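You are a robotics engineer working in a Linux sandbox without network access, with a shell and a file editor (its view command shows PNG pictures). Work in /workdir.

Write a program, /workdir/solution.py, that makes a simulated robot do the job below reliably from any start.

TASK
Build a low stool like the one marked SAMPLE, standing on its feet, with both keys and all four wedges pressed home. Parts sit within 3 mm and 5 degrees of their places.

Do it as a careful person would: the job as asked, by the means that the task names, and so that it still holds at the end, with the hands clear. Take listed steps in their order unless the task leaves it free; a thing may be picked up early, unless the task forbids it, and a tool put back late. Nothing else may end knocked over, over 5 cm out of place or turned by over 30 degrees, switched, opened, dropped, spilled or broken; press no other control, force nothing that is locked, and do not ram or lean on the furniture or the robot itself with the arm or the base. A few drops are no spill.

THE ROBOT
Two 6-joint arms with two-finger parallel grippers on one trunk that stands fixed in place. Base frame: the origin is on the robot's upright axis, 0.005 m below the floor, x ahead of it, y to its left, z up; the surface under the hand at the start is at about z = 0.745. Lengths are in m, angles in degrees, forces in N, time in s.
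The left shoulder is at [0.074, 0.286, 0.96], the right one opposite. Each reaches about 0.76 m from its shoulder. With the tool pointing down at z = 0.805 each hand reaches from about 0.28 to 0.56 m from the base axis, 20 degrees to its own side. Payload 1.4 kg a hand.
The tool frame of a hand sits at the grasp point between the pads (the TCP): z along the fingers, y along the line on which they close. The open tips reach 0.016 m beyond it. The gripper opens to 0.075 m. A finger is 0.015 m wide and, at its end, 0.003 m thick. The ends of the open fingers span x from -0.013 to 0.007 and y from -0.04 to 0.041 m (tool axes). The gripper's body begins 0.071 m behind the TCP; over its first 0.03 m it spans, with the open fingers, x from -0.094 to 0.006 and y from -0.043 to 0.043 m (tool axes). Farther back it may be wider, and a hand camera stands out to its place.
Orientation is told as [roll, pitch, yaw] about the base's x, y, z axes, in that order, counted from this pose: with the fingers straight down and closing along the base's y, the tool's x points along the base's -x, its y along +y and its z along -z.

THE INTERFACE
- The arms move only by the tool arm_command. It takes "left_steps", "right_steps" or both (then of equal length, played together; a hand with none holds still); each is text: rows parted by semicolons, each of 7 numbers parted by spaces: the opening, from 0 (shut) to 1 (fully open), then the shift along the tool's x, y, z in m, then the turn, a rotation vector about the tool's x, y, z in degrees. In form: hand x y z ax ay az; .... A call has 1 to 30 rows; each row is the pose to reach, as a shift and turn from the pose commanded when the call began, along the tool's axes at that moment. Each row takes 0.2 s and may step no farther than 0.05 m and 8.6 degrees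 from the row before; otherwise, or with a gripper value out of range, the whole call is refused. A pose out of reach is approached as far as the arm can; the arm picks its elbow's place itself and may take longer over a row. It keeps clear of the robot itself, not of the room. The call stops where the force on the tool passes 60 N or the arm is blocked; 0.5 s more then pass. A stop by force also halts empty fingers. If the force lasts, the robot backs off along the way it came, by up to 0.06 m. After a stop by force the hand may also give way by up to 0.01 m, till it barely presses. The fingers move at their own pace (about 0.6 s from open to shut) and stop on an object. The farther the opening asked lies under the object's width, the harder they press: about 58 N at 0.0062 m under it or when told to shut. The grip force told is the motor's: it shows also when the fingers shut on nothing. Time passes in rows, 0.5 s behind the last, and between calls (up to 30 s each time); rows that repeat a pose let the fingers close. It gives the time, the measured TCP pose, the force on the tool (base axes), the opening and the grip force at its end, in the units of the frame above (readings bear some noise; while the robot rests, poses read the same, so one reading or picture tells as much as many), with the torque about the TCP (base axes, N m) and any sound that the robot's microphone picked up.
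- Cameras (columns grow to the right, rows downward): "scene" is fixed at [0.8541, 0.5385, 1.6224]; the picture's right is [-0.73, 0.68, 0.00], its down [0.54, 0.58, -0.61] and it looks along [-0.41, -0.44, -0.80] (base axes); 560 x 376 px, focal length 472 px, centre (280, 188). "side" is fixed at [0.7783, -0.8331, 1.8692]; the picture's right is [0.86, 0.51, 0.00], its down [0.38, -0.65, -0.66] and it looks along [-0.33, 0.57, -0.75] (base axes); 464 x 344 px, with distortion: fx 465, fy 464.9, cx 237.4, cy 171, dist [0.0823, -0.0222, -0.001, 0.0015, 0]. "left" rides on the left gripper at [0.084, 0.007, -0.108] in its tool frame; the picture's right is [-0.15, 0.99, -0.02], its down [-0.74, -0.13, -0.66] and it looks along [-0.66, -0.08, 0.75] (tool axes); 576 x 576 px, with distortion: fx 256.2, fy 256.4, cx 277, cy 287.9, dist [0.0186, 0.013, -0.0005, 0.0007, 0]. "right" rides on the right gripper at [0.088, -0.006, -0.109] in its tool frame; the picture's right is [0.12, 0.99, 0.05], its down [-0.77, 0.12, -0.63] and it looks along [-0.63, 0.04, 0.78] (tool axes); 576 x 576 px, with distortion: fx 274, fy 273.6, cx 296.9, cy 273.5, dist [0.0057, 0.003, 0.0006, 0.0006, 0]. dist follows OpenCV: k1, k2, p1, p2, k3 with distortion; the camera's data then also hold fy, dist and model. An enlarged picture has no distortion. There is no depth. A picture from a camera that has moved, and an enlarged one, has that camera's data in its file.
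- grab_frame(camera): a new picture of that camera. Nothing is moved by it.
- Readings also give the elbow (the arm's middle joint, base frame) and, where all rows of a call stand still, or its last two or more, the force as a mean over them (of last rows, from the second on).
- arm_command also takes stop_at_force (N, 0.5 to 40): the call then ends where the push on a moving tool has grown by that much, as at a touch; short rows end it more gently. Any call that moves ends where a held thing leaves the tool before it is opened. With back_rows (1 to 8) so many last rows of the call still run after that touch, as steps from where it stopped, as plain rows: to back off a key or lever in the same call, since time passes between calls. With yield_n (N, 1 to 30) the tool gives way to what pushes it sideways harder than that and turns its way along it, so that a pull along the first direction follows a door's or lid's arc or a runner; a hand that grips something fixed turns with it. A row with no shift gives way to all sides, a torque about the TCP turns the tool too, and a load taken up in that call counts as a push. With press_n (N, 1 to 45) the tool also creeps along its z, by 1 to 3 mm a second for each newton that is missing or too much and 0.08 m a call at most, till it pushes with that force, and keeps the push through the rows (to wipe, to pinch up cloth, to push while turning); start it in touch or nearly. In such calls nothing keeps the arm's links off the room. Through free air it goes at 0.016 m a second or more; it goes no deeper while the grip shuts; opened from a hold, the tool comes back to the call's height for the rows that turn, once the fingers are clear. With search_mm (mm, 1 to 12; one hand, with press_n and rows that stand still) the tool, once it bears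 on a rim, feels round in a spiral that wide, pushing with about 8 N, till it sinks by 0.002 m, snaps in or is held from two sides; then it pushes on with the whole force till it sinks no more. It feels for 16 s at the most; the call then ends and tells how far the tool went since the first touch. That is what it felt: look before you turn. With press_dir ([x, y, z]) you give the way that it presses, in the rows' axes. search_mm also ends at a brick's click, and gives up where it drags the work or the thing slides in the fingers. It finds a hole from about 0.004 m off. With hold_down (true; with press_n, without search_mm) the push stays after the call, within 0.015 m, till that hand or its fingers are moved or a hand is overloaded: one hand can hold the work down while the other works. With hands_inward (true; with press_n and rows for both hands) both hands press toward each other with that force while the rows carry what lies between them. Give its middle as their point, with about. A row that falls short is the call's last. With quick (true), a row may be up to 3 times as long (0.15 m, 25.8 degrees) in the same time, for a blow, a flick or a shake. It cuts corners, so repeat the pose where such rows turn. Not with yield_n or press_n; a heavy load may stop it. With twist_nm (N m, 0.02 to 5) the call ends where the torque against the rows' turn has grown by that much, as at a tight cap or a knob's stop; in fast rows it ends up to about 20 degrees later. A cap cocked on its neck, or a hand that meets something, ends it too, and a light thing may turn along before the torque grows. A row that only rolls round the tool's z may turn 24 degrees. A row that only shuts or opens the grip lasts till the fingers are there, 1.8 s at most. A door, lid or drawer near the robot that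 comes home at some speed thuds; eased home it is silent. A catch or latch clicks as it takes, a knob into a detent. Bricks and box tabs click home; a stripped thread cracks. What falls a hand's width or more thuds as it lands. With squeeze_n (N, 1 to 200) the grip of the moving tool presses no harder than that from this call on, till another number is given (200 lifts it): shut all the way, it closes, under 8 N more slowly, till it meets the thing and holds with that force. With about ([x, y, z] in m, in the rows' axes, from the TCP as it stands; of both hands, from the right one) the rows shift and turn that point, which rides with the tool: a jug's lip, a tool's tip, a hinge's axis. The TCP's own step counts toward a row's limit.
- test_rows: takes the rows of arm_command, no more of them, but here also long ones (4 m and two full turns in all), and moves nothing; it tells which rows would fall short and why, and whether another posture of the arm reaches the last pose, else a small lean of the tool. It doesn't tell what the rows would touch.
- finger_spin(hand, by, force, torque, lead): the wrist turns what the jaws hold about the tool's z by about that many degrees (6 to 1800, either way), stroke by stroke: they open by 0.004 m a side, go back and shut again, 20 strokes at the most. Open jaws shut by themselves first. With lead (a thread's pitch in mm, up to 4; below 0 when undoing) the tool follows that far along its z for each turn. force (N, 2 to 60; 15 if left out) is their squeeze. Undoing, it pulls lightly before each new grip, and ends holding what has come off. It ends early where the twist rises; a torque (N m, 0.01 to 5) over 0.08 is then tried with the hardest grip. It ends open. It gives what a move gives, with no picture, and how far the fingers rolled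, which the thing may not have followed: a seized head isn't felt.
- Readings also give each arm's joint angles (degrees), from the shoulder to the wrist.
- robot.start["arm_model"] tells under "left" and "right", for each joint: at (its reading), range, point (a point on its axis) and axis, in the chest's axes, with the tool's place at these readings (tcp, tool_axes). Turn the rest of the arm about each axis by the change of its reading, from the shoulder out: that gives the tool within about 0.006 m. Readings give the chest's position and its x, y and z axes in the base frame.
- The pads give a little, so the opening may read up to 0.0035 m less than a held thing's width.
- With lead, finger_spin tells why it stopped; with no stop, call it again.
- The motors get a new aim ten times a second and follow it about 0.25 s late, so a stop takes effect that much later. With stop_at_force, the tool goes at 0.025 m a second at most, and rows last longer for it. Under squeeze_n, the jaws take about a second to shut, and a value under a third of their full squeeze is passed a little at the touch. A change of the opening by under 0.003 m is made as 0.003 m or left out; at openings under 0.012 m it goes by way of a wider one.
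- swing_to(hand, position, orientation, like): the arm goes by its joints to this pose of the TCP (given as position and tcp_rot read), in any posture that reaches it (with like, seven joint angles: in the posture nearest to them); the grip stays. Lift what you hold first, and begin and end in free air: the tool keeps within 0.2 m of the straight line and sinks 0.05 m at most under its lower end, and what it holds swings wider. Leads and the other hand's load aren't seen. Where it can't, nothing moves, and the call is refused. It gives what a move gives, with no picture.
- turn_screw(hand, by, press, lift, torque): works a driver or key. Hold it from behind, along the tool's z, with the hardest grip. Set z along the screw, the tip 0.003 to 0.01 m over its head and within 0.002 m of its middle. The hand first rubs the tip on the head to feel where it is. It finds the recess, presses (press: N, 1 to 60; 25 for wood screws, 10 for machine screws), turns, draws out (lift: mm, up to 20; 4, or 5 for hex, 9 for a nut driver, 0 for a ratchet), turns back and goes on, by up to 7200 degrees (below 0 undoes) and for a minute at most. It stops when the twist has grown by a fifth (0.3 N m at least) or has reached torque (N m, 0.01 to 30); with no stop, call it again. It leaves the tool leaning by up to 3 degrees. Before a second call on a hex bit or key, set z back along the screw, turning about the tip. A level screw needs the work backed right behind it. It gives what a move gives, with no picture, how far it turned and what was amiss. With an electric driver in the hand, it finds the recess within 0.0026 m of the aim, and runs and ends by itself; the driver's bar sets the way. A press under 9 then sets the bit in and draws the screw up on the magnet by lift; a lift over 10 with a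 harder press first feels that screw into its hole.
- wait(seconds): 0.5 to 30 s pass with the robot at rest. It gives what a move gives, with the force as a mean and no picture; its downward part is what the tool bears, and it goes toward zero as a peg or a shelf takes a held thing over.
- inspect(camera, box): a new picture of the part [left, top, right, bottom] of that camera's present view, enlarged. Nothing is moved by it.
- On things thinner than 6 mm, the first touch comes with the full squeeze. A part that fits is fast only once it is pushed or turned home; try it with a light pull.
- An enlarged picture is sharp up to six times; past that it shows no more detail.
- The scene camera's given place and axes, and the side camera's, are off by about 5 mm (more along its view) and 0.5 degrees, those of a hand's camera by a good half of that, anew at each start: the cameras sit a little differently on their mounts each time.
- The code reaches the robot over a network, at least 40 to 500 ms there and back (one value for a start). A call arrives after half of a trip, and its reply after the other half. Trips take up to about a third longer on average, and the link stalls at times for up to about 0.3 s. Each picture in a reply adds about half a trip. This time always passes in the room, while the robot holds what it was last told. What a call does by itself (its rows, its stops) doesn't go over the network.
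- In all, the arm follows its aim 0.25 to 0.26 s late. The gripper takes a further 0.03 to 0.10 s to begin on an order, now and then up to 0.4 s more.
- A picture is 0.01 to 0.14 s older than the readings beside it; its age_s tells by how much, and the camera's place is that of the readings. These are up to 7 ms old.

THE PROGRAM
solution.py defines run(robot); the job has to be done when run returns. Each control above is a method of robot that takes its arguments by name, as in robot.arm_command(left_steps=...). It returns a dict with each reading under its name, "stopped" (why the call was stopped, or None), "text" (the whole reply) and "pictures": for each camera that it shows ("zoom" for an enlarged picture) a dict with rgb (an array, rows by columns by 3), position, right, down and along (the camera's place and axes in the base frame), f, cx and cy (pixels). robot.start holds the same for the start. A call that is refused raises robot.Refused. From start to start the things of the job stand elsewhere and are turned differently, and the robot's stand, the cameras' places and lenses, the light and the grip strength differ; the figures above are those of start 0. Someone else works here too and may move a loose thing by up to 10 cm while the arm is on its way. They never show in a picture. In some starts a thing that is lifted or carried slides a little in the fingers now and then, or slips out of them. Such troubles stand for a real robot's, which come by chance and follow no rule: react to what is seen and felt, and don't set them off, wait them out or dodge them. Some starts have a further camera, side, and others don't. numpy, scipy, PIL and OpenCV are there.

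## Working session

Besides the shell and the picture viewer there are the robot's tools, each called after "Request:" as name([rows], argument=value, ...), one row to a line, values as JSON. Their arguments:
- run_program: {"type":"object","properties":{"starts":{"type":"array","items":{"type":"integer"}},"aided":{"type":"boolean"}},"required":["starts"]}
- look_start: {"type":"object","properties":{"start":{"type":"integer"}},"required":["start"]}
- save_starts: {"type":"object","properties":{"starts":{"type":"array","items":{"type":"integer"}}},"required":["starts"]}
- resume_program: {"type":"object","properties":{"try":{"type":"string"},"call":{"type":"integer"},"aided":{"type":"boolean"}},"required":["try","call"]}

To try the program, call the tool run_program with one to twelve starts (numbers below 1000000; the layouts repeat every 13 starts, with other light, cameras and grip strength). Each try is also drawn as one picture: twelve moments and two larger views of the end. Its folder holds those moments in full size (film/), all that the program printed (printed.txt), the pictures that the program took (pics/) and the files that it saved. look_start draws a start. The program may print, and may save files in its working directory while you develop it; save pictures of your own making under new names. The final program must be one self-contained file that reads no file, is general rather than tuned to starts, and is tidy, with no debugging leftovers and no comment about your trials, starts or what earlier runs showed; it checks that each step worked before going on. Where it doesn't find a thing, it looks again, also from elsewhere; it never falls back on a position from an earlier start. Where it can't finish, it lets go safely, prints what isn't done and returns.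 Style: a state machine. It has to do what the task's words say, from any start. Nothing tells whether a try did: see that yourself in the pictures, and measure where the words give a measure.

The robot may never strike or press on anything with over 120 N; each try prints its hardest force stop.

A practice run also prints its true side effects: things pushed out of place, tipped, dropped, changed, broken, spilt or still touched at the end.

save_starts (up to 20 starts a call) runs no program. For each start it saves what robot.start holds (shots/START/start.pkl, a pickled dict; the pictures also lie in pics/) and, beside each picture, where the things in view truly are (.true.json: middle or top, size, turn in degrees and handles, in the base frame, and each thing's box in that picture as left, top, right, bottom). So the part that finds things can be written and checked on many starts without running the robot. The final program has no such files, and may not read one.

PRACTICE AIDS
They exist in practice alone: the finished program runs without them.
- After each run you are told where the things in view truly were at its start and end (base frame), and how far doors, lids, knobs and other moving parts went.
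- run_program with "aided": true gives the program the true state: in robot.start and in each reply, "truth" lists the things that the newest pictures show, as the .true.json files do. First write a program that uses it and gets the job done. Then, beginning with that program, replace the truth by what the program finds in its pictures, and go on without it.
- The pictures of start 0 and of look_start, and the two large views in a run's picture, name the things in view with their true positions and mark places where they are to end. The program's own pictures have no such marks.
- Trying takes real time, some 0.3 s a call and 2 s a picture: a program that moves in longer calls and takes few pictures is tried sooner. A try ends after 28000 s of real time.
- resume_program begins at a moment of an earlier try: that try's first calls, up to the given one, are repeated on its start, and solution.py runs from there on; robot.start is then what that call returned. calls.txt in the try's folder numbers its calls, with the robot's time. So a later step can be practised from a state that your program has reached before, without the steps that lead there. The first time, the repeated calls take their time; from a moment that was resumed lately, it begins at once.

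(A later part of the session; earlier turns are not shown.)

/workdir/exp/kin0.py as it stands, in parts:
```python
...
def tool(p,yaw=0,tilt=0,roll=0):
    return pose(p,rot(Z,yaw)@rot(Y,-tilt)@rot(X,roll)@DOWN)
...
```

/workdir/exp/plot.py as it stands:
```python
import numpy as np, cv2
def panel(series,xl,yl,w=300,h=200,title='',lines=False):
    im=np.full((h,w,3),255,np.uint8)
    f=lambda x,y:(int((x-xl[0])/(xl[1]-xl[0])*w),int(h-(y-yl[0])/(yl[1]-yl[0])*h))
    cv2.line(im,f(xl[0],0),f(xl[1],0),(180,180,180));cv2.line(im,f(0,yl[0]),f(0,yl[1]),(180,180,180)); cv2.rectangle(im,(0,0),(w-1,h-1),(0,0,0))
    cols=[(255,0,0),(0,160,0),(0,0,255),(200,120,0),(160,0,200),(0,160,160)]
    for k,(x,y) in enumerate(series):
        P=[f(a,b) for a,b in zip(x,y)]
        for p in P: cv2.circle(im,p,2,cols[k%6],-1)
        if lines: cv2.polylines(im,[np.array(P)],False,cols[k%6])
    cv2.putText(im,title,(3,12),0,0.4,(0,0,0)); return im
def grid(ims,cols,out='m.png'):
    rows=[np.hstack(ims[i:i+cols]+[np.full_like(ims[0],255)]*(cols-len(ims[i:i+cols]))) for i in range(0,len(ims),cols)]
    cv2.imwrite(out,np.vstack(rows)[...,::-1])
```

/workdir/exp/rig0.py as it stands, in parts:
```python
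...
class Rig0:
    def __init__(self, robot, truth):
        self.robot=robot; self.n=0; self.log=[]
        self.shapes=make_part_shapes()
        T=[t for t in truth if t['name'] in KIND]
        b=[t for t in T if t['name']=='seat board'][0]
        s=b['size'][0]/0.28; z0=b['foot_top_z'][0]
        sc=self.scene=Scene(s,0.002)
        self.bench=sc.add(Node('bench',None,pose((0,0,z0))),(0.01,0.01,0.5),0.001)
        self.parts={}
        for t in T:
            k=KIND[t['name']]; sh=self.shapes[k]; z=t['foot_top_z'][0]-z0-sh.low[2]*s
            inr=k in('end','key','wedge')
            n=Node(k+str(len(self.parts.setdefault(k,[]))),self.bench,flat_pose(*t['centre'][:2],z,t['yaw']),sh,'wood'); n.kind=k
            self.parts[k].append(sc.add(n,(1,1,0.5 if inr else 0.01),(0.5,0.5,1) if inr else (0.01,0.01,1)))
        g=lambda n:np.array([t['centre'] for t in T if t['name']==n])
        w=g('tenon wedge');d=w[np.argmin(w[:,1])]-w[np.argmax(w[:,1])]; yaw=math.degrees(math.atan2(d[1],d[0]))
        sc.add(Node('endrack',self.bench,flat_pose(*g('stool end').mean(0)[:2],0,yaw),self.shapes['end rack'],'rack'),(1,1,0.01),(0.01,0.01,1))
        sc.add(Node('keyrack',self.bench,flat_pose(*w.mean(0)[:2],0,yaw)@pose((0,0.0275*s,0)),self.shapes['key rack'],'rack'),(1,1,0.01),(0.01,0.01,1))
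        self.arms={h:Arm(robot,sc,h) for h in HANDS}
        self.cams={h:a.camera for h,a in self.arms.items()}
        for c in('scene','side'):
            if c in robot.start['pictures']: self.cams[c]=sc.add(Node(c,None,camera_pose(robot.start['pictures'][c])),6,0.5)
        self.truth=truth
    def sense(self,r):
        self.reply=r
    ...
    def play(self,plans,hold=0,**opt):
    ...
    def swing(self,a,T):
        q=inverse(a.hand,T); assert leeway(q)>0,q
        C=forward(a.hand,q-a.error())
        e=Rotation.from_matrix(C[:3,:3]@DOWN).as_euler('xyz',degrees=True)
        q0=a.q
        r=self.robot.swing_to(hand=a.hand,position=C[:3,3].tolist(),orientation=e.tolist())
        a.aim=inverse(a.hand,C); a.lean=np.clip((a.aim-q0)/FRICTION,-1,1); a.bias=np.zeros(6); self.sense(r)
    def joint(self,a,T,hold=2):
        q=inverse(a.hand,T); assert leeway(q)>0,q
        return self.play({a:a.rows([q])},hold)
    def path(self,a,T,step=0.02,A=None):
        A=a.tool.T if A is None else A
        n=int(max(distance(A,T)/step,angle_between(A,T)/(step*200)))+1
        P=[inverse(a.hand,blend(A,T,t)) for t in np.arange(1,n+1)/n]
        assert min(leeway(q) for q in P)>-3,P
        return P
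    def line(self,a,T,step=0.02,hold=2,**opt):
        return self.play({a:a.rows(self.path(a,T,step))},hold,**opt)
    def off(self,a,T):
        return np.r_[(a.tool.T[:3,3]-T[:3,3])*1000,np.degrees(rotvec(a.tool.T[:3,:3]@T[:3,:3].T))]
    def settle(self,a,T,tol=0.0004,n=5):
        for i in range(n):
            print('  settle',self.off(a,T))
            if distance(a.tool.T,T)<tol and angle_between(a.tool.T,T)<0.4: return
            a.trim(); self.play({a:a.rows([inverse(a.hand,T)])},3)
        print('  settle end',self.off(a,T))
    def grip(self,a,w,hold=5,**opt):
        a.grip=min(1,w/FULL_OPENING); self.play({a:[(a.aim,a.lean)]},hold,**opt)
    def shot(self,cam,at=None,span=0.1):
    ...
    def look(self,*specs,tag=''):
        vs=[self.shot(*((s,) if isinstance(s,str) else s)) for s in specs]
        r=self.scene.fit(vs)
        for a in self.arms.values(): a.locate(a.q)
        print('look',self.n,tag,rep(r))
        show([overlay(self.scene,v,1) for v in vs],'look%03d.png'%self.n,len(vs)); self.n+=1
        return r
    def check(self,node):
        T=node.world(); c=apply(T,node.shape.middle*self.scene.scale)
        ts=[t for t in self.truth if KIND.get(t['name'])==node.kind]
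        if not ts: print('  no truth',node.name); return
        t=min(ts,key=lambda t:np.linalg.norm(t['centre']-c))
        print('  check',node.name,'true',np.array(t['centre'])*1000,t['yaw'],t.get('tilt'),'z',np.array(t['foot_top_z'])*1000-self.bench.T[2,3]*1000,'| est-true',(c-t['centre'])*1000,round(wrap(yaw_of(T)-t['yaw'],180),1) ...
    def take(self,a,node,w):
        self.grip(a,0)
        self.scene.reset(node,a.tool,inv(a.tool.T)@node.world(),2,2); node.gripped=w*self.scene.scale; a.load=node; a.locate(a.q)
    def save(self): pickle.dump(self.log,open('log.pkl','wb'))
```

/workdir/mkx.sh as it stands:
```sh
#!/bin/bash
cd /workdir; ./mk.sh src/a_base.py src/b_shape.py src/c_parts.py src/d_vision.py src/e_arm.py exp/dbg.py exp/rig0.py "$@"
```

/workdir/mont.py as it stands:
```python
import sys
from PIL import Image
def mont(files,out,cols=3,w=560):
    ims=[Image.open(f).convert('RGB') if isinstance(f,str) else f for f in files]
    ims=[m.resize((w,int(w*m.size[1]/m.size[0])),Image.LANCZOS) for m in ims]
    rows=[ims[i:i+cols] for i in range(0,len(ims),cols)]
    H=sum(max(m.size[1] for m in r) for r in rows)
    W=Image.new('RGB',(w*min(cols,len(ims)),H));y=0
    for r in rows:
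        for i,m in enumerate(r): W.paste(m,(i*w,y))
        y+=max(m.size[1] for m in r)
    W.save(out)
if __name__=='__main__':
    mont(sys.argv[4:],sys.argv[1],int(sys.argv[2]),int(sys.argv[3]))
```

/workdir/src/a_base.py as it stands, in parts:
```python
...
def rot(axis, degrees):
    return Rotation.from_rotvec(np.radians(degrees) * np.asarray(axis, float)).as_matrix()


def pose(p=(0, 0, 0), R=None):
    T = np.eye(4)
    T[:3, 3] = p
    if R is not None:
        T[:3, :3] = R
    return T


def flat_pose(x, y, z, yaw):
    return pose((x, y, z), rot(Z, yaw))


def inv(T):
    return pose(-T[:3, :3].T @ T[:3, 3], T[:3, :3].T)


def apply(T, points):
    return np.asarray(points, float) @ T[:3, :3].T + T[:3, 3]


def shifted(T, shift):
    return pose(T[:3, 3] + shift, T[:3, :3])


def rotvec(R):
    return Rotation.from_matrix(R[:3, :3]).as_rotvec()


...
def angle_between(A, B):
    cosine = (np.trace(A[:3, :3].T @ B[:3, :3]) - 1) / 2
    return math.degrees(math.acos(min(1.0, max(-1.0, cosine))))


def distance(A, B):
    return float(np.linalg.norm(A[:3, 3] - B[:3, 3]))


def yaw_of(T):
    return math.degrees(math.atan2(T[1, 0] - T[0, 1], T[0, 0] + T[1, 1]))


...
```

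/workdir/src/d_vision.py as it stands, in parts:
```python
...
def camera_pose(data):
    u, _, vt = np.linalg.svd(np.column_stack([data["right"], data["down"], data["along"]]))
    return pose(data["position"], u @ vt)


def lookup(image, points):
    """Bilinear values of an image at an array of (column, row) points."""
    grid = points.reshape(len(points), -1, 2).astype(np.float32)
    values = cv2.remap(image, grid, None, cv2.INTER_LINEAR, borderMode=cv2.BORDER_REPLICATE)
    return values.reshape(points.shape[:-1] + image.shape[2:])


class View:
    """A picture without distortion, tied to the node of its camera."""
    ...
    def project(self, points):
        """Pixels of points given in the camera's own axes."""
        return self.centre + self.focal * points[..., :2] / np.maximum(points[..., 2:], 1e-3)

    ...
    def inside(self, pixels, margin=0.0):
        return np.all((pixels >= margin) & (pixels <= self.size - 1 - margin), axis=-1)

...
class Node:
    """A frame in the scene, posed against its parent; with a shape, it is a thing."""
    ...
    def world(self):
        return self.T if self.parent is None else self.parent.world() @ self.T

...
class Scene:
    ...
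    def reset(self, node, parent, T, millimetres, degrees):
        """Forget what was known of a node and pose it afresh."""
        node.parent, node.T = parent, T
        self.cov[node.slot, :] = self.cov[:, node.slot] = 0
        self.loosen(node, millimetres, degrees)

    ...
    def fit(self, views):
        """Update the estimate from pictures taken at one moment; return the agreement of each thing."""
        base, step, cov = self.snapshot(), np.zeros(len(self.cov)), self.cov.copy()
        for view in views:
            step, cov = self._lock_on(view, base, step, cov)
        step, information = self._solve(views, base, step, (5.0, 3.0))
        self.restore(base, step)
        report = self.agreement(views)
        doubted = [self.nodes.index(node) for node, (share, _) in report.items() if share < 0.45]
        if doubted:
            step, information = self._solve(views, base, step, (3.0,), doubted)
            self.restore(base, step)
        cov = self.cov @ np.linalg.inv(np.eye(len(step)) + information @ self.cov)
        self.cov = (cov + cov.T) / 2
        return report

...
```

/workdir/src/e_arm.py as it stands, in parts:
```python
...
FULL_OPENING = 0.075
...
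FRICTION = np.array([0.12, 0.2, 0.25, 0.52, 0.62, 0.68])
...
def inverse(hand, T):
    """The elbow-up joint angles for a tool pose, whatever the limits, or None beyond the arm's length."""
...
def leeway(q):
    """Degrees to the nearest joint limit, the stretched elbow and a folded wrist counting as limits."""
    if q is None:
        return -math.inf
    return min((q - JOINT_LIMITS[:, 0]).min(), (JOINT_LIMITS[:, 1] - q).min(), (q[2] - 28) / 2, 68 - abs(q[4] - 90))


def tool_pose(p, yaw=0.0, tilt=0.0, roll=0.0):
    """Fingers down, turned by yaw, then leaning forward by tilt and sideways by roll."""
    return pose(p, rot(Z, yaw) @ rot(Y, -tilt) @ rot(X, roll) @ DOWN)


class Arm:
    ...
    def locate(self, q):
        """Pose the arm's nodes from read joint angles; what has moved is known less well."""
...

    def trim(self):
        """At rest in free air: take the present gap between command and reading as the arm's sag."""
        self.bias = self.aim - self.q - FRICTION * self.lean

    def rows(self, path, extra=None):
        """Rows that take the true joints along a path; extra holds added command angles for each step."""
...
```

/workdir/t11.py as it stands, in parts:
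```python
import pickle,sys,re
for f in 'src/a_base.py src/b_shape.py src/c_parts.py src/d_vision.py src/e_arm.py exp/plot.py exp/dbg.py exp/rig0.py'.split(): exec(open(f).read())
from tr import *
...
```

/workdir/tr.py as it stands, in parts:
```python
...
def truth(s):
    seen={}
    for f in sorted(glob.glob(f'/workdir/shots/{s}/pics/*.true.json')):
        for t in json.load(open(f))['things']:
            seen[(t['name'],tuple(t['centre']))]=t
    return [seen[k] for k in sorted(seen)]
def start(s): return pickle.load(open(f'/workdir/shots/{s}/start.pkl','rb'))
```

View /workdir/m.png

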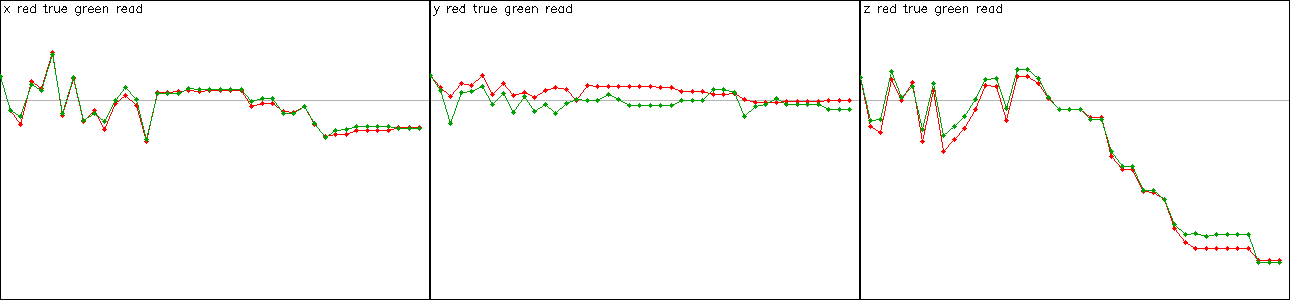

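```bash
cd /workdir
sed -i 's/^FRICTION = .*/FRICTION = np.array([0.08, 0.24, 0.08, 0.42, 0.52, 0.55])/' src/e_arm.py
python3 - <<'EOF'
s=open('/workdir/src/e_arm.py').read()
s=s.replace('''    def trim(self):
        """At rest in free air: take the present gap between command and reading as the arm's sag."""
        self.bias = self.aim - self.q - FRICTION * self.lean
''','''    def trim(self, gain=1.0):
        """At rest in free air: learn the arm's sag from the gap between command and reading."""
        self.bias = self.bias + gain * (self.aim - self.q - FRICTION * self.lean - self.bias)
''')
open('/workdir/src/e_arm.py','w').write(s)
s=open('/workdir/exp/rig0.py').read()
s=s.replace('''    def settle(self,a,T,tol=0.0004,n=5):
        for i in range(n):
            print('  settle',self.off(a,T))
            if distance(a.tool.T,T)<tol and angle_between(a.tool.T,T)<0.4: return
            a.trim(); self.play({a:a.rows([inverse(a.hand,T)])},3)
        print('  settle end',self.off(a,T))
''','''    def settle(self,a,T,tol=0.001,n=5):
        for i in range(n):
            a.trim(1/(i+1.4))
            if distance(a.tool.T,T)<tol and angle_between(a.tool.T,T)<0.6: break
            self.play({a:a.rows([inverse(a.hand,T)])},2)
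        print('  settle',i,self.off(a,T))
    def at(self,node,p=(0,0,0)): return apply(node.world(),np.array(p)/1000*self.scene.scale)
    def rel(self,p,yaw=0,tilt=0): return tool_pose(np.array(p)/1000*self.scene.scale,yaw,tilt)
    def mm(self,*p,yaw=0): return flat_pose(*(np.array(p)/1000*self.scene.scale),yaw)
    def best(self,a,frames,G):
        c=[G,pose(R=rot(Z,180))@G]
        return max(c,key=lambda G:min(leeway(inverse(a.hand,F@G)) for F in frames))
    def pick(self,a,node,G,w,lift=0.05,opening=None,hover=0.05):
        a.grip=min(1,(opening or w+0.022)/FULL_OPENING)
        self.joint(a,shifted(node.world()@G,(0,0,hover)),3); self.look(a.hand,tag='pick')
        T=shifted(node.world()@G,(0,0,0.012)); a.trim(.7); self.line(a,T); self.look(a.hand,tag='pick2')
        T=node.world()@G; a.trim(.5); self.line(a,T,0.006); self.settle(a,T,0.002,3)
        self.take(a,node,w); print('  width',a.width,self.reply[a.hand+'_grasp_force'])
        self.line(a,shifted(T,(0,0,lift)),0.012,3); self.look(a.hand,tag='lifted'); self.check(node); a.trim(.7)
        print('  in hand',(inv(G)[:3,3]-node.T[:3,3])*1000,np.degrees(rotvec(G@node.T)))
    def tool_for(self,node,W): return W@inv(node.T)
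    def put(self,a,node,W,hover=0.04):
        self.joint(a,shifted(self.tool_for(node,W),(0,0,hover)),3); self.look(a.hand,tag='put')
        a.trim(.7); self.line(a,shifted(self.tool_for(node,W),(0,0,0.005)),0.012); self.settle(a,shifted(self.tool_for(node,W),(0,0,0.005)),0.002,3)
        self.line(a,shifted(self.tool_for(node,W),(0,0,-0.003)),0.004); print('  put',self.off(a,self.tool_for(node,W)),a.force)
        N=inv(self.bench.world())@node.world()
        self.release(a,node,self.bench,flat_pose(*N[:2,3],0,yaw_of(N)),(2,2,.01),(.01,.01,2))
        self.line(a,shifted(a.tool.T,(0,0,hover)),0.015); self.look(a.hand,tag='left it'); self.check(node)
    def release(self,a,node,parent,T,mm,deg,extra=0.016):
        self.grip(a,node.gripped+extra,3); a.load=None; self.scene.reset(node,parent,T,mm,deg); a.locate(a.q)
    def dump(self,name='state.pkl'):
        r=self.robot
        for o in (self,*self.arms.values()): o.robot=None
        import base64,zlib
        def enc(o): return {k:v for k,v in o.__dict__.items()}
        idx={n:i for i,n in enumerate(self.scene.nodes)}
        S=dict(nodes=[(idx.get(n.parent),n.T,getattr(n,'gripped',None)) for n in self.scene.nodes],scale=self.scene.scale,values=self.scene.values,cov=self.scene.cov,n=self.n,
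            arms={h:dict(q=a.q,lean=a.lean,bias=a.bias,aim=a.aim,grip=a.grip,load=idx.get(a.load)) for h,a in self.arms.items()})
        pickle.dump(S,open(name,'wb'))
        for o in (self,*self.arms.values()): o.robot=r
        print('DUMP',name,'t',self.reply['time'])
    def load(self,S):
        N=self.scene.nodes
        for n,(p,T,w) in zip(N,S['nodes']): n.parent=None if p is None else N[p]; n.T=T; n.gripped=w
        self.scene.scale,self.scene.values,self.scene.cov,self.n=S['scale'],S['values'],S['cov'],S['n']
        for h,d in S['arms'].items():
            a=self.arms[h]; a.__dict__.update(d); a.load=None if d['load'] is None else N[d['load']]; a.locate(a.q)
''')
s=s.replace("        self.truth=truth\n","        self.truth=truth; self.reply=robot.start\n",1)
open('/workdir/exp/rig0.py','w').write(s)
EOF
cat > exp/e8.py <<'EOF'
def run(robot):
    g=Rig0(robot,robot.start['truth']); L,R=g.arms['left'],g.arms['right']; z0=g.bench.T[2,3]; P=g.parts
    try:
        g.swing(R,tool_pose((0.3,-0.3,1.0),0,10)); g.swing(L,tool_pose((0.35,0.25,0.98),0,0))
        g.look('left','scene'); g.look('right')
        # board0 out of the way
        b=P['board'][0]; W=flat_pose(0.46,0.44,z0,80); G=g.rel((0,0,20),180,10)
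        G=g.best(R,[b.world()],g.rel((0,0,20),0,5)); W=flat_pose(0.62,-0.22,z0,40)
        G=g.best(R,[b.world(),W],g.rel((-40,0,19),0,20)); print(leeway(inverse('right',W@G)))
        W=flat_pose(0.60,-0.12,z0,55)
        g.pick(R,b,G,0.056,0.07); g.put(R,b,W,0.07)
        g.joint(R,tool_pose((0.3,-0.3,1.0),0,10))
        # feet
        S=flat_pose(0.40,-0.03,z0,90)
        for f,x,a in ((P['foot'][0],-95,R),(P['foot'][1],180,L)):
            W=S@g.mm(x,0,0); W=min([W,W@g.mm(0,0,0,yaw=180)],key=lambda W:angle_between(W,f.world()))
            G=g.best(a,[f.world(),W],g.rel((0,0,20),90,12))
            g.pick(a,f,G,0.042); g.put(a,f,W); g.joint(a,tool_pose((0.3,0.3 if a is L else -0.3,1.0),0,10))
        g.dump('s1.pkl')
        for e,f in ((P['end'][0],P['foot'][0]),):
            G=g.best(R,[e.world()],g.rel((0,0,100),90,8))
            g.pick(R,e,G,0.02,0.06,hover=0.06)
            F=min([g.mm(0,0,24),g.mm(0,0,24,yaw=180)],key=lambda F:angle_between(f.world()@F,e.world()))
            goal=lambda dz:shifted(g.tool_for(e,f.world()@F),(0,0,dz/1000))
            g.joint(R,goal(60),3); g.look('right',('scene',g.at(f,(0,0,40)),0.2),tag='over'); R.trim(.7)
            g.line(R,goal(24),0.012); g.look('right',('right',g.at(f,(0,0,30)),0.12),('scene',g.at(f,(0,0,40)),0.15),tag='close'); g.check(e); g.check(f)
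            g.settle(R,goal(22))
            for dz in (16,12,8,4,0,-4,-8,-14,-20,-26):
                g.line(R,goal(dz),0.004); print(dz,g.off(R,goal(0)),R.force,g.reply['right_moment'],[l for l in g.reply['text'].split('\n') if 'sound' in l or 'hear' in l])
            g.look(('scene',g.at(f,(0,0,40)),0.2),tag='pressed'); g.check(e); g.check(f)
            g.line(R,goal(0),0.006); g.line(R,goal(12),0.004); g.look('right',('scene',g.at(f,(0,0,40)),0.2),tag='pull'); g.check(e); g.check(f)
            g.line(R,goal(-4),0.004)
            g.dump('s2.pkl')
    finally: g.save()
EOF
./mkx.sh exp/e8.py
```

```text
(no output)
```

Request:
run_program(starts=[0], aided=true)

```text
start 0: the program crashed; ended at 36 s after 24 calls; force stops 0; side effects: none; picture: runs/013_start0/film.png
truly, at the start (base frame, m): stool stretcher middle [0.498, -0.254, 0.767], turned 179.0 degrees; stool end middle [0.473, -0.36, 0.822], turned -96.0 degrees; stool foot middle [0.365, 0.092, 0.757], turned -157.0 degrees; seat board middle [0.44, -0.082, 0.754], turned 40.0 degrees; tusk key middle [0.341, -0.376, 0.78], turned -96.0 degrees; stool end middle [0.465, -0.439, 0.822], turned -96.0 degrees; stool foot middle [0.546, 0.133, 0.757], turned 173.0 degrees; seat board middle [0.358, 0.399, 0.754], turned 81.0 degrees; tusk key middle [0.334, -0.435, 0.78], turned -96.0 degrees; tenon wedge middle [0.291, -0.324, 0.771], turned -96.0 degrees; tenon wedge middle [0.286, -0.371, 0.771], turned -96.0 degrees; tenon wedge middle [0.281, -0.418, 0.771], turned -96.0 degrees; tenon wedge middle [0.276, -0.466, 0.771], turned -96.0 degrees
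truly, at the end (base frame, m): stool stretcher middle [0.501, -0.287, 0.757], turned 155.0 degrees; stool end middle [0.473, -0.36, 0.822], turned -96.0 degrees; stool foot middle [0.365, 0.092, 0.757], turned -157.0 degrees; seat board middle [0.613, -0.117, 0.766], turned 57.0 degrees; tusk key middle [0.341, -0.376, 0.78], turned -96.0 degrees; stool end middle [0.465, -0.439, 0.822], turned -96.0 degrees; stool foot middle [0.546, 0.133, 0.757], turned 173.0 degrees; seat board middle [0.358, 0.399, 0.754], turned 81.0 degrees; tusk key middle [0.334, -0.435, 0.78], turned -96.0 degrees; tenon wedge middle [0.291, -0.324, 0.771], turned -96.0 degrees; tenon wedge middle [0.286, -0.371, 0.771], turned -96.0 degrees; tenon wedge middle [0.281, -0.418, 0.771], turned -96.0 degrees; tenon wedge middle [0.276, -0.466, 0.771], turned -96.0 degrees
look 0  stretcher0:0.93/63 foot0:0.92/120 board0:0.94/115 foot1:0.91/74 board1:0.88/169 end0:0.93/23 key0:0.72/4 end1:0.92/24 key1:0.92/5 wedge0:0.74/2 wedge1:0.74/2 wedge2:0.47/1 wedge3:0.63/1 endrack:0.91/6 keyrack:0.97/12
look 1  stretcher0:0.87/59 end0:0.87/28 foot0:0.91/36 board0:0.99/73 key0:0.88/9 end1:0.94/48 foot1:0.91/42 key1:1.00/13 wedge0:0.76/8 wedge1:0.92/6 wedge2:0.98/7 wedge3:1.00/9 endrack:0.94/15 keyrack:0.80/48
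14.252603176241411
look 2 pick stretcher0:1.00/37 foot0:0.98/73 board0:0.96/157 foot1:0.92/28 board1:0.78/33
look 3 pick2 stretcher0:0.89/9 foot0:0.98/64 board0:0.98/194 foot1:0.89/21 board1:0.86/18
  settle 0 [ 0.82  1.28  0.41  0.23 -0.11 -0.18]
  width 0.0549 58.0
look 4 lifted stretcher0:0.99/60 foot0:0.99/76 board0:0.98/202 foot1:0.94/7 board1:0.85/34
  check board0 true [436. -86. 821.] 41.0 1 z [65.03 88.03] | est-true [0.25 0.36 0.37] -0.4 1.2
  in hand [-0.98  0.51  0.29] [0.13 0.31 0.82]
look 5 put stretcher0:0.96/65 foot0:1.00/8 board0:0.16/205 foot1:0.90/28 board1:1.00/26
  settle 2 [10.26  6.04 -6.6   2.24 -2.1   0.9 ]
  put [ 9.38  6.4  -3.49  2.26 -2.31  0.16] [ 0.74 -0.56 19.54]
look 6 left it stretcher0:0.01/71 board0:0.08/153 foot1:0.87/31 board1:0.84/2
  check board0 true [ 613. -117.  766.] 57.0 9 z [ 0.01 43.01] | est-true [ -3.     4.16 -12.1 ] -1.8 0.0
Traceback (most recent call last):
  File "solution.py", line 981, in run
    g.pick(a,f,G,0.042); g.put(a,f,W); g.joint(a,tool_pose((0.3,0.3 if a is L else -0.3,1.0),0,10))
    ~~~~~~^^^^^^^^^^^^^
  File "solution.py", line 900, in pick
    self.joint(a,shifted(node.world()@G,(0,0,hover)),3); self.look(a.hand,tag='pick')
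    ~~~~~~~~~~^^^^^^^^^^^^^^^^^^^^^^^^^^^^^^^^^^^^^^^^^
  File "solution.py", line 874, in joint
    q=inverse(a.hand,T); assert leeway(q)>0,q
                                ^^^^^^^^^^^
AssertionError: [ 51.21  60.61  49.83  75.39 100.51 119.26]
```

```bash
cd /workdir && cat > t12.py <<'EOF'
for f in 'src/a_base.py src/b_shape.py src/c_parts.py src/d_vision.py src/e_arm.py'.split(): exec(open(f).read())
from tr import *
import re,glob
ims=[]
for s in range(13):
    T=truth(s); k=330
    im=np.full((int(1.5*k*0.62),int(1.5*k),3),255,np.uint8)
    f=lambda x,y:(int((0.8-y)*k),int((0.98-x)*k))
    for h in (0.3,-0.3):
        for r in (0.47,0.62): cv2.circle(im,f(0.06,h),int(r*k),(200,200,200))
    for x in (0.3,0.4,0.5,0.6): cv2.line(im,f(x,0.02),f(x,-0.02),(0,0,0))
    for t in T:
        c={'stool foot':(0,120,0),'stool end':(200,0,0),'stool stretcher':(0,0,220),'seat board':(200,140,0)}.get(t['name'],(0,0,0))
        P=apply(flat_pose(*t['centre'],t['yaw']),np.array([(-1,-1,0),(1,-1,0),(1,1,0),(-1,1,0)])*t['size']/2)
        cv2.polylines(im,[np.array([f(*p[:2]) for p in P])],True,c)
    cv2.putText(im,str(s),(3,15),0,0.5,(0,0,0)); cv2.rectangle(im,(0,0),im.shape[1::-1],(0,0,0)); ims.append(im[50:-30])
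exec(open('exp/plot.py').read()); grid(ims,3)
for z in (0.76,0.82,0.9,0.96,1.0):
    print(z,[ (tilt,max([0]+[r for r in np.arange(0.2,0.8,0.005) if leeway(inverse('right',tool_pose((0.06+r,-0.3,z),yaw,tilt)))>3]).__round__(3)) for yaw,tilt in ((0,0),(90,0),(0,15),(0,30),(0,45),(45,30),(45,45),(90,30))])
EOF
python3 t12.py
```

```text
0.76 [(0, np.float64(0.48)), (0, np.float64(0.52)), (15, np.float64(0.545)), (30, np.float64(0.605)), (45, np.float64(0.665)), (30, np.float64(0.58)), (45, np.float64(0.625)), (30, np.float64(0.52))]
0.82 [(0, np.float64(0.47)), (0, np.float64(0.515)), (15, np.float64(0.535)), (30, np.float64(0.6)), (45, np.float64(0.66)), (30, np.float64(0.575)), (45, np.float64(0.62)), (30, np.float64(0.51))]
0.9 [(0, np.float64(0.445)), (0, np.float64(0.485)), (15, np.float64(0.51)), (30, np.float64(0.58)), (45, np.float64(0.645)), (30, np.float64(0.55)), (45, np.float64(0.6)), (30, np.float64(0.475))]
0.96 [(0, np.float64(0.395)), (0, np.float64(0.435)), (15, np.float64(0.485)), (30, np.float64(0.555)), (45, np.float64(0.625)), (30, np.float64(0.525)), (45, np.float64(0.575)), (30, np.float64(0.41))]
1.0 [(0, np.float64(0.33)), (0, np.float64(0.37)), (15, np.float64(0.46)), (30, np.float64(0.53)), (45, np.float64(0.605)), (30, np.float64(0.5)), (45, np.float64(0.555)), (30, 0)]
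```

View /workdir/m.png

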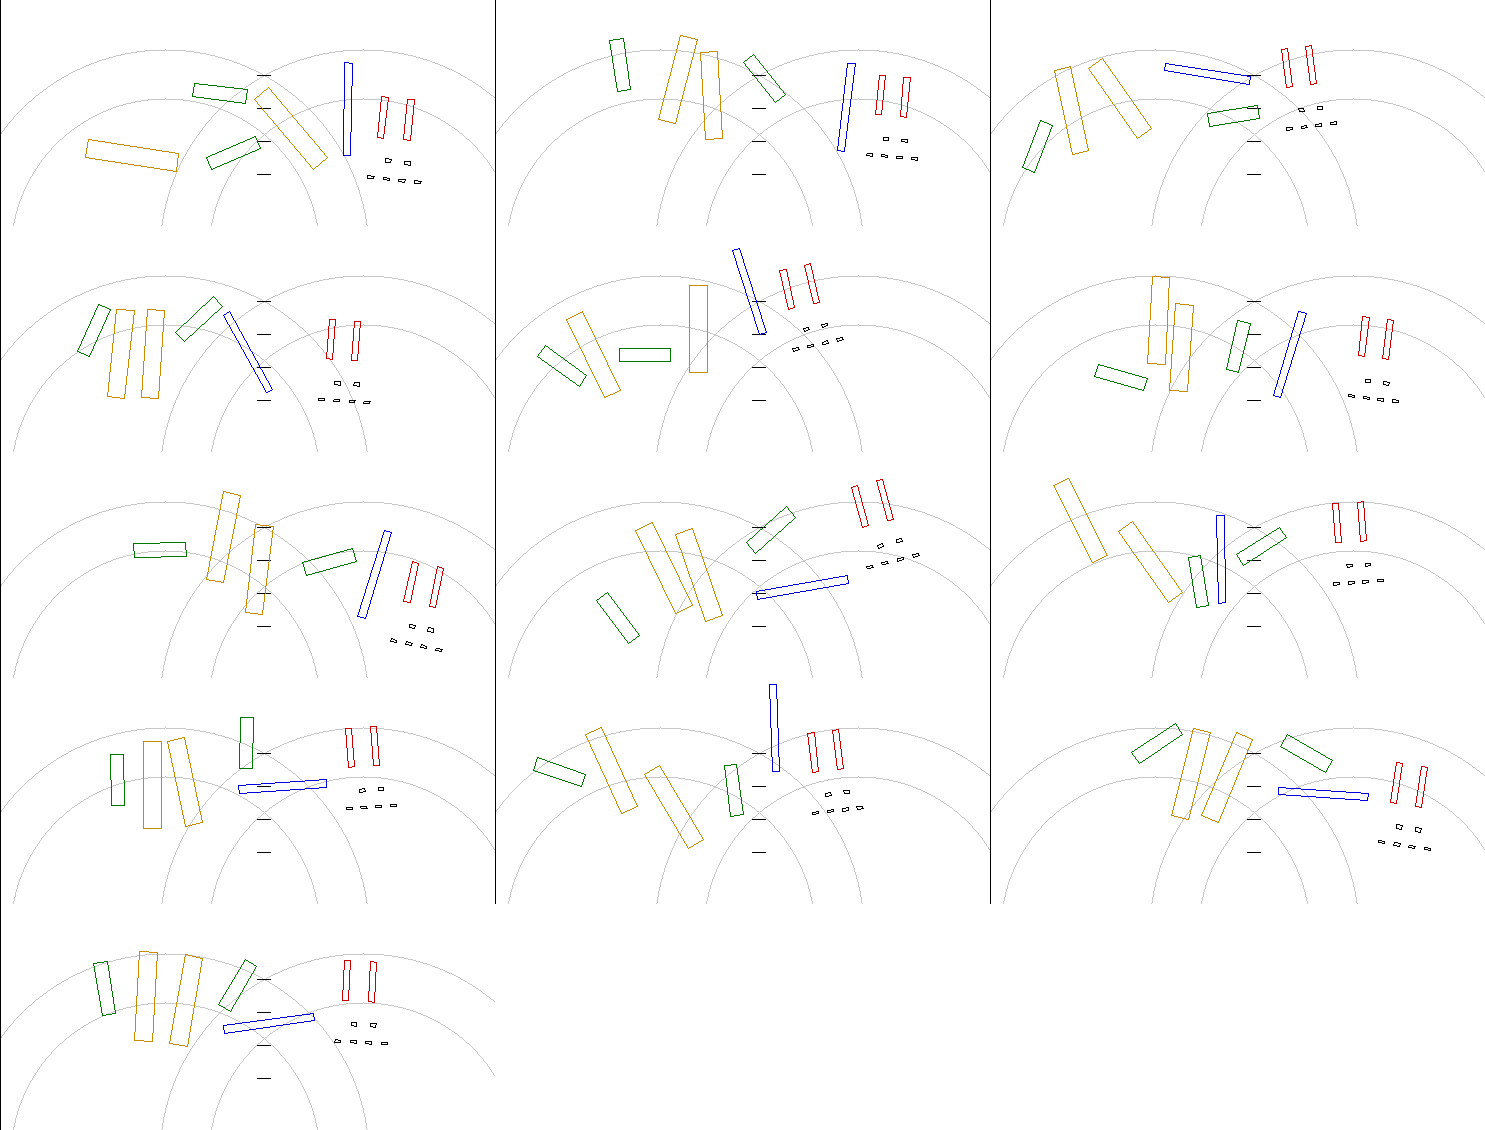

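```bash
cd /workdir && cat > t13.py <<'EOF'
for f in 'src/a_base.py src/b_shape.py src/c_parts.py src/d_vision.py src/e_arm.py exp/plot.py'.split(): exec(open(f).read())
from tr import *
ims=[]
for s in range(12):
    T=truth(s); S=start(s); z0=T[0]['foot_top_z'][0]
    w=np.array([t['centre'] for t in T if t['name']=='tenon wedge']);d=w[np.argmin(w[:,1])]-w[np.argmax(w[:,1])]; yaw=math.degrees(math.atan2(d[1],d[0]))
    F=flat_pose(*w.mean(0)[:2],z0,yaw); k=300
    u,v=np.meshgrid(np.arange(-1.1,0.45,1/k),np.arange(0.62,-0.25,-1/k))
    P=apply(F,np.dstack([u,v,0*u]))
    cam=Node('c',None,camera_pose(S['pictures']['scene'])); V=View(S['pictures']['scene'],cam)
    px=V.project(apply(inv(cam.T),P)); im=lookup(V.rgb,px)*V.inside(px)[...,None]
    im=(255*(im/255.)**0.7).astype(np.uint8)
    for y in (0,-0.05,-0.1): cv2.line(im,(0,int((0.62-y)*k)),(30,int((0.62-y)*k)),(255,0,0)); im[int((0.62-y)*k),::12]=(255,0,0)
    o=apply(inv(F),(0.4,0,z0)); cv2.circle(im,(int((o[0]+1.1)*k),int((0.62-o[1])*k)),3,(0,0,255),-1)
    cv2.putText(im,str(s),(3,15),0,0.5,(255,255,0)); ims.append(im)
grid(ims,3)
EOF
python3 t13.py
```

```text
(no output)
```

View /workdir/m.png

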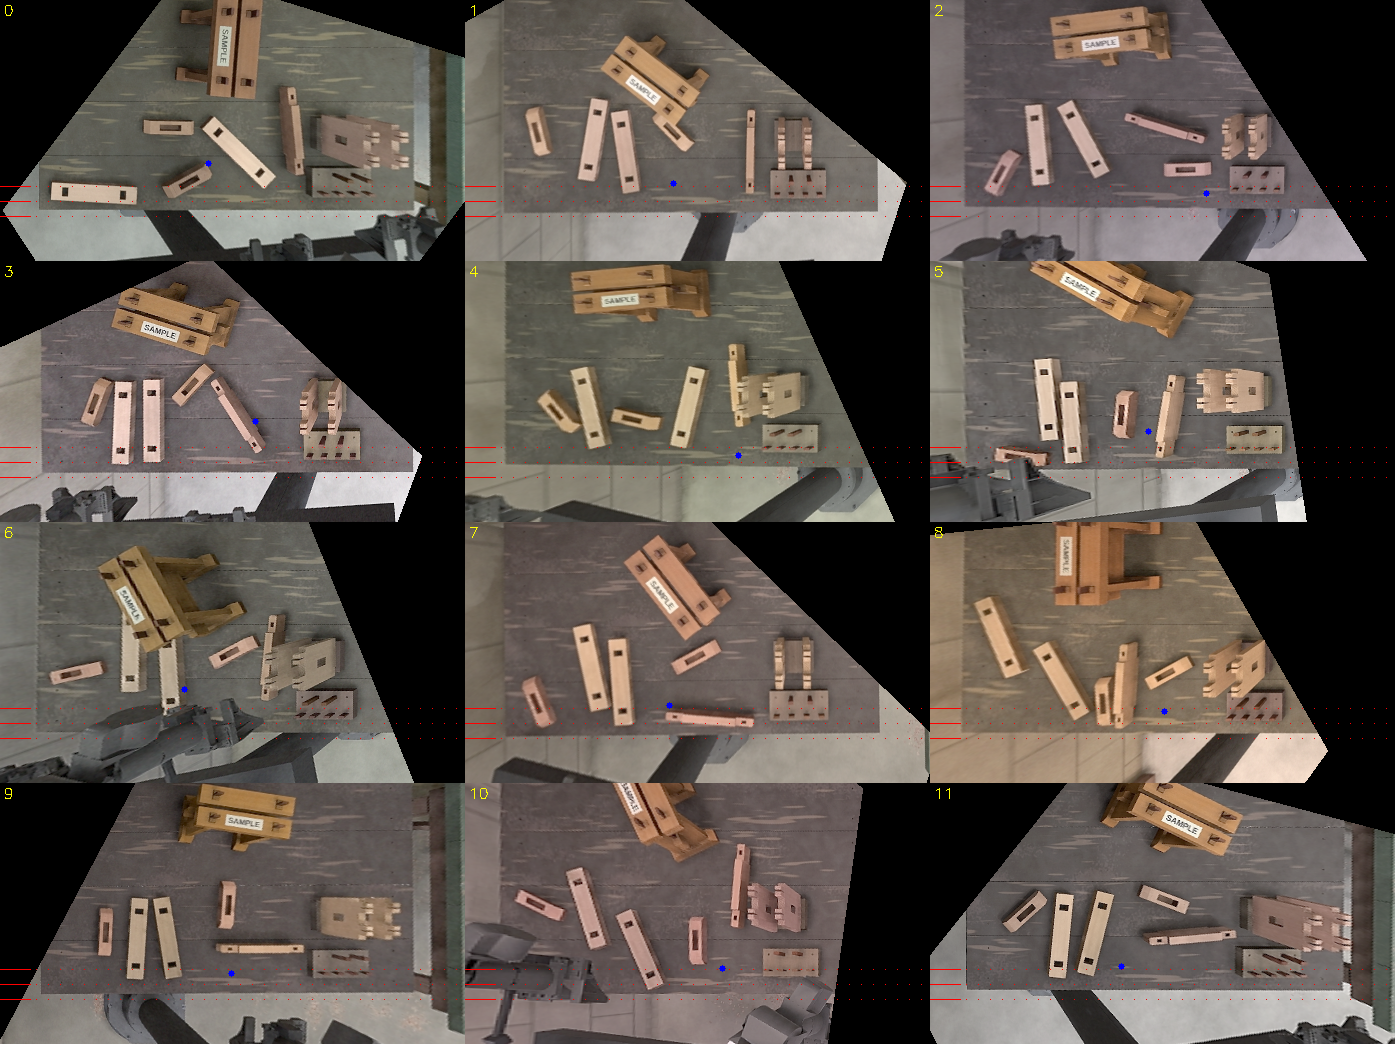

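```bash
cd /workdir
cat > exp/e9.py <<'EOF'
def run(robot):
    g=Rig0(robot,robot.start['truth']); L,R=g.arms['left'],g.arms['right']; z0=g.bench.T[2,3]; P=g.parts
    from PIL import Image
    try:
        g.swing(R,tool_pose((0.3,-0.3,1.0),0,10)); g.swing(L,tool_pose((0.35,0.25,0.98),0,0))
        g.look('left','scene'); g.look('right')
        g.joint(L,tool_pose((0.36,0.02,0.90),-75,50))
        for name,e,G,w,tip in (('key',P['key'][0],g.rel((0,0,62),0,0),0.01,8),('wedge',P['wedge'][0],g.rel((0,0,36),90,0),0.019,10),('end',P['end'][0],g.rel((0,0,105),90,8),0.02,-5)):
            G=g.best(R,[e.world()],G); home=e.world()
            g.pick(R,e,G,w,0.09,hover=0.09)
            T0=R.tool.T.copy()
            g.joint(R,tool_pose((0.37,-0.2,0.99),0,10))
            for k,yaw in enumerate((0,80)):
                T=tool_pose((0.37,-0.085,0.95),yaw,0 if name!='end' else 8); T=shifted(T,(0,0,0.885-apply(T@e.T,(0,0,tip/1000))[2])) if name!='end' else tool_pose((0.37,-0.14,0.985),yaw,8)
                g.joint(R,T,4); g.look('left','right')
                v=g.shot('left',g.at(e,(0,0,tip)),0.05 if name!='end' else 0.1); Image.fromarray(v.rgb).save(f'tip_{name}{k}.png')
            g.joint(R,tool_pose((0.37,-0.2,0.99),0,10))
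            if name=='end': break
            g.joint(R,T0); goal=lambda dz:shifted(g.tool_for(e,home),(0,0,dz/1000))
            g.line(R,goal(24)); g.look('right'); g.settle(R,goal(22)); g.line(R,goal(0),0.004); print('back',g.off(R,goal(0)),R.force)
            g.release(R,e,g.bench,inv(g.bench.T)@home,1,1); g.line(R,goal(80)); g.look('right'); g.check(e)
    finally: g.save()
EOF
./mkx.sh exp/e9.py
```

```text
(no output)
```

Request:
run_program(starts=[0], aided=true)

```text
start 0: the program crashed; ended at 52 s after 31 calls; force stops 0; side effects: st key0 is still touched; picture: runs/014_start0/film.png
truly, at the start (base frame, m): stool stretcher middle [0.498, -0.254, 0.767], turned 179.0 degrees; stool end middle [0.473, -0.36, 0.822], turned -96.0 degrees; stool foot middle [0.365, 0.092, 0.757], turned -157.0 degrees; seat board middle [0.44, -0.082, 0.754], turned 40.0 degrees; tusk key middle [0.341, -0.376, 0.78], turned -96.0 degrees; stool end middle [0.465, -0.439, 0.822], turned -96.0 degrees; stool foot middle [0.546, 0.133, 0.757], turned 173.0 degrees; seat board middle [0.358, 0.399, 0.754], turned 81.0 degrees; tusk key middle [0.334, -0.435, 0.78], turned -96.0 degrees; tenon wedge middle [0.291, -0.324, 0.771], turned -96.0 degrees; tenon wedge middle [0.286, -0.371, 0.771], turned -96.0 degrees; tenon wedge middle [0.281, -0.418, 0.771], turned -96.0 degrees; tenon wedge middle [0.276, -0.466, 0.771], turned -96.0 degrees
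truly, at the end (base frame, m): stool stretcher middle [0.498, -0.254, 0.767], turned 179.0 degrees; stool end middle [0.473, -0.36, 0.822], turned -96.0 degrees; stool foot middle [0.365, 0.092, 0.757], turned -157.0 degrees; seat board middle [0.44, -0.082, 0.754], turned 40.0 degrees; tusk key middle [0.344, -0.377, 0.797], turned -96.0 degrees; stool end middle [0.465, -0.439, 0.822], turned -96.0 degrees; stool foot middle [0.546, 0.133, 0.757], turned 173.0 degrees; seat board middle [0.358, 0.399, 0.754], turned 81.0 degrees; tusk key middle [0.334, -0.435, 0.78], turned -96.0 degrees; tenon wedge middle [0.291, -0.324, 0.771], turned -96.0 degrees; tenon wedge middle [0.286, -0.371, 0.771], turned -96.0 degrees; tenon wedge middle [0.281, -0.418, 0.771], turned -96.0 degrees; tenon wedge middle [0.276, -0.466, 0.771], turned -96.0 degrees; sample stool middle [0.793, -0.01, 0.831], turned 169.0 degrees
45,  84.63,  71.78]), array([-23.62,  24.58, 120.63,  49.33,  83.02,  71.44]), array([-23.55,  26.2 , 120.02,  52.01,  81.42,  71.02]), array([-23.45,  27.91, 119.54,  54.5 ,  79.83,  70.52]), array([-23.31,  29.71, 119.19,  56.8 ,  78.26,  69.95]), array([-23.12,  31.6 , 118.95,  58.92,  76.7 ,  69.31]), array([-22.89,  33.57, 118.83,  60.86,  75.15,  68.59]), array([-22.6 ,  35.64, 118.82,  62.64,  73.6 ,  67.8 ]), array([-22.26,  37.8 , 118.9 ,  64.26,  72.05,  66.94]), array([-21.84,  40.07, 119.06,  65.73,  70.5 ,  65.99]), array([-21.34,  42.45, 119.3 ,  67.05,  68.94,  64.96]), array([-20.76,  44.95, 119.58,  68.25,  67.35,  63.83]), array([-20.08,  47.59, 119.89,  69.34,  65.74,  62.61]), array([-19.28,  50.36, 120.22,  70.32,  64.09,  61.26]), array([-18.35,  53.29, 120.54,  71.24,  62.4 ,  59.78]), array([-17.27,  56.38, 120.81,  72.11,  60.64,  58.15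]), array([-16.01,  59.64, 121.02,  72.97,  58.8 ,  56.32]), array([-14.54,  63.08, 121.14,  73.88,  56.86,  54.27]), array([-12.82,  66.71, 121.12,  74.88,  54.8 ,  51.93]), array([-10.8 ,  70.54, 120.94,  76.07,  52.61,  49.22]), array([ -8.42,  74.56, 120.56,  77.54,  50.25,  46.04]), array([ -5.61,  78.81, 119.92,  79.46,  47.72,  42.23]), array([ -2.28,  83.28, 118.98,  82.01,  45.01,  37.58]), array([  1.69,  88.02, 117.7 ,  85.48,  42.15,  31.75]), array([  6.41,  93.05, 116.03,  90.23,  39.24,  24.3 ]), array([ 12.  ,  98.4 , 114.  ,  96.71,  36.5 ,  14.65]), array([ 18.58, 104.02, 111.75, 105.24,  34.39,   2.28]), array([ 26.17, 109.58, 109.65, 115.65,  33.56, -12.8 ]), array([ 34.65, 114.48, 108.13, 126.8 ,  34.7 , -29.34]), array([  43.74,  118.1 ,  107.2 , -222.96,   38.07,  -45.11]), array([  53.  ,  120.31,  106.38, -214.66,   43.2 ,  -58.42]), array([  61.92,  121.38,  105.22, -208.36,   49.27,  -68.93]), array([  70.1 ,  121.66,  103.54, -203.6 ,   55.5 ,  -77.05]), array([  77.34,  121.42,  101.3 , -199.92,   61.38,  -83.39]), array([  83.58,  120.9 ,   98.55, -196.93,   66.68,  -88.43]), array([  88.89,  120.25,   95.33, -194.36,   71.31,  -92.53]), array([  93.36,  119.58,   91.65, -192.06,   75.3 ,  -95.96]), array([  97.14,  119.  ,   87.5 , -189.88,   78.74,  -98.87]), array([ 100.34,  118.58,   82.88, -187.75,   81.69, -101.41]), array([ 103.06,  118.4 ,   77.71, -185.58,   84.23, -103.64]), array([ 105.39,  118.52,   71.92, -183.28,   86.43, -105.64]), array([ 107.39,  119.06,   65.33, -180.75,   88.33, -107.46]), array([ 109.12,  120.17,   57.64,  182.18,   90.  , -109.12])]
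```

```bash
cd /workdir && sed -i 's/assert min(leeway(q) for q in P)>-3,P/assert min(leeway(q) for q in P)>-3,"reach"/' exp/rig0.py; cut -c1-220 runs/014_start0/printed.txt | head -24; python3 mont.py m.png 3 480 runs/014_start0/tip_key0.png runs/014_start0/tip_key1.png runs/014_start0/look007.png
```

```text
look 0  stretcher0:0.93/63 foot0:0.92/119 board0:0.94/115 foot1:0.91/74 board1:0.89/169 end0:0.93/23 key0:0.72/4 end1:0.92/24 key1:0.92/5 wedge0:0.74/2 wedge1:0.74/2 wedge2:0.37/1 wedge3:0.63/1 endrack:0.91/6 keyrack:0.9
look 1  stretcher0:0.90/61 end0:0.88/29 foot0:0.91/36 board0:0.99/73 key0:1.00/9 end1:0.95/49 foot1:0.92/42 key1:1.00/13 wedge0:0.76/8 wedge1:0.98/6 wedge2:0.98/7 wedge3:1.00/9 endrack:0.96/15 keyrack:0.79/48
look 2 pick stretcher0:0.99/26 end0:0.90/94 key0:0.85/16 end1:0.95/121 key1:0.89/17 wedge0:0.98/9 wedge1:1.00/6 wedge2:0.94/6 wedge3:0.86/7 endrack:0.76/27 keyrack:0.94/36
look 3 pick2 end0:0.79/59 key0:0.96/23 end1:0.96/79 key1:0.77/25 wedge0:0.94/16 wedge1:0.93/13 wedge2:0.91/11 endrack:0.78/28 keyrack:0.88/56
  settle 0 [-0.29 -0.73 -0.63 -0.21 -0.2  -0.17]
  width 0.0088 58.2
look 4 lifted stretcher0:0.98/53 end0:0.91/92 key0:0.88/26 end1:0.95/121 key1:0.50/0 wedge0:0.98/8 wedge1:1.00/6 wedge2:1.00/6 wedge3:0.98/7 endrack:0.69/26 keyrack:0.87/40
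  check key0 true [ 340. -373.  874.] -96.0 0 z [ 96.98 159.98] | est-true [-0.28  0.26 -0.3 ] 1.5 0.2
  in hand [-0.85  0.34  1.2 ] [-0.11  0.09  0.88]
look 5  stretcher0:0.95/149 end0:0.92/76 foot0:0.86/86 board0:0.92/259 key0:0.87/25 end1:0.87/9 key1:0.58/5 wedge0:0.49/9 wedge1:1.00/3 wedge2:1.00/1 wedge3:1.00/1 endrack:0.92/20 keyrack:1.00/34 foot1:0.86/37
look 6  stretcher0:0.93/52 end0:0.86/30 foot0:0.74/28 board0:0.93/280 key0:0.93/37 end1:0.83/8 key1:0.58/5 wedge0:0.78/3 wedge1:1.00/3 wedge2:1.00/1 wedge3:1.00/1 endrack:1.00/0 keyrack:0.99/11 foot1:0.94/43
look 7  end0:0.85/60 key0:0.96/28 end1:0.94/97 key1:0.84/6 wedge0:0.94/15 wedge1:0.92/12 wedge2:0.91/11 wedge3:1.00/9 endrack:0.72/30 keyrack:0.86/48
  settle 2 [-0.44 -0.78  0.36 -0.27 -0.1  -0.07]
back [-6.15  2.24 11.67  0.8   1.07  0.62] [-3.71 -5.16 40.6 ]
Traceback (most recent call last):
  File "solution.py", line 984, in run
    g.release(R,e,g.bench,inv(g.bench.T)@home,1,1); g.line(R,goal(80)); g.look('right'); g.check(e)
                                                    ~~~~~~^^^^^^^^^^^^
  File "solution.py", line 883, in line
    return self.play({a:a.rows(self.path(a,T,step))},hold,**opt)
```

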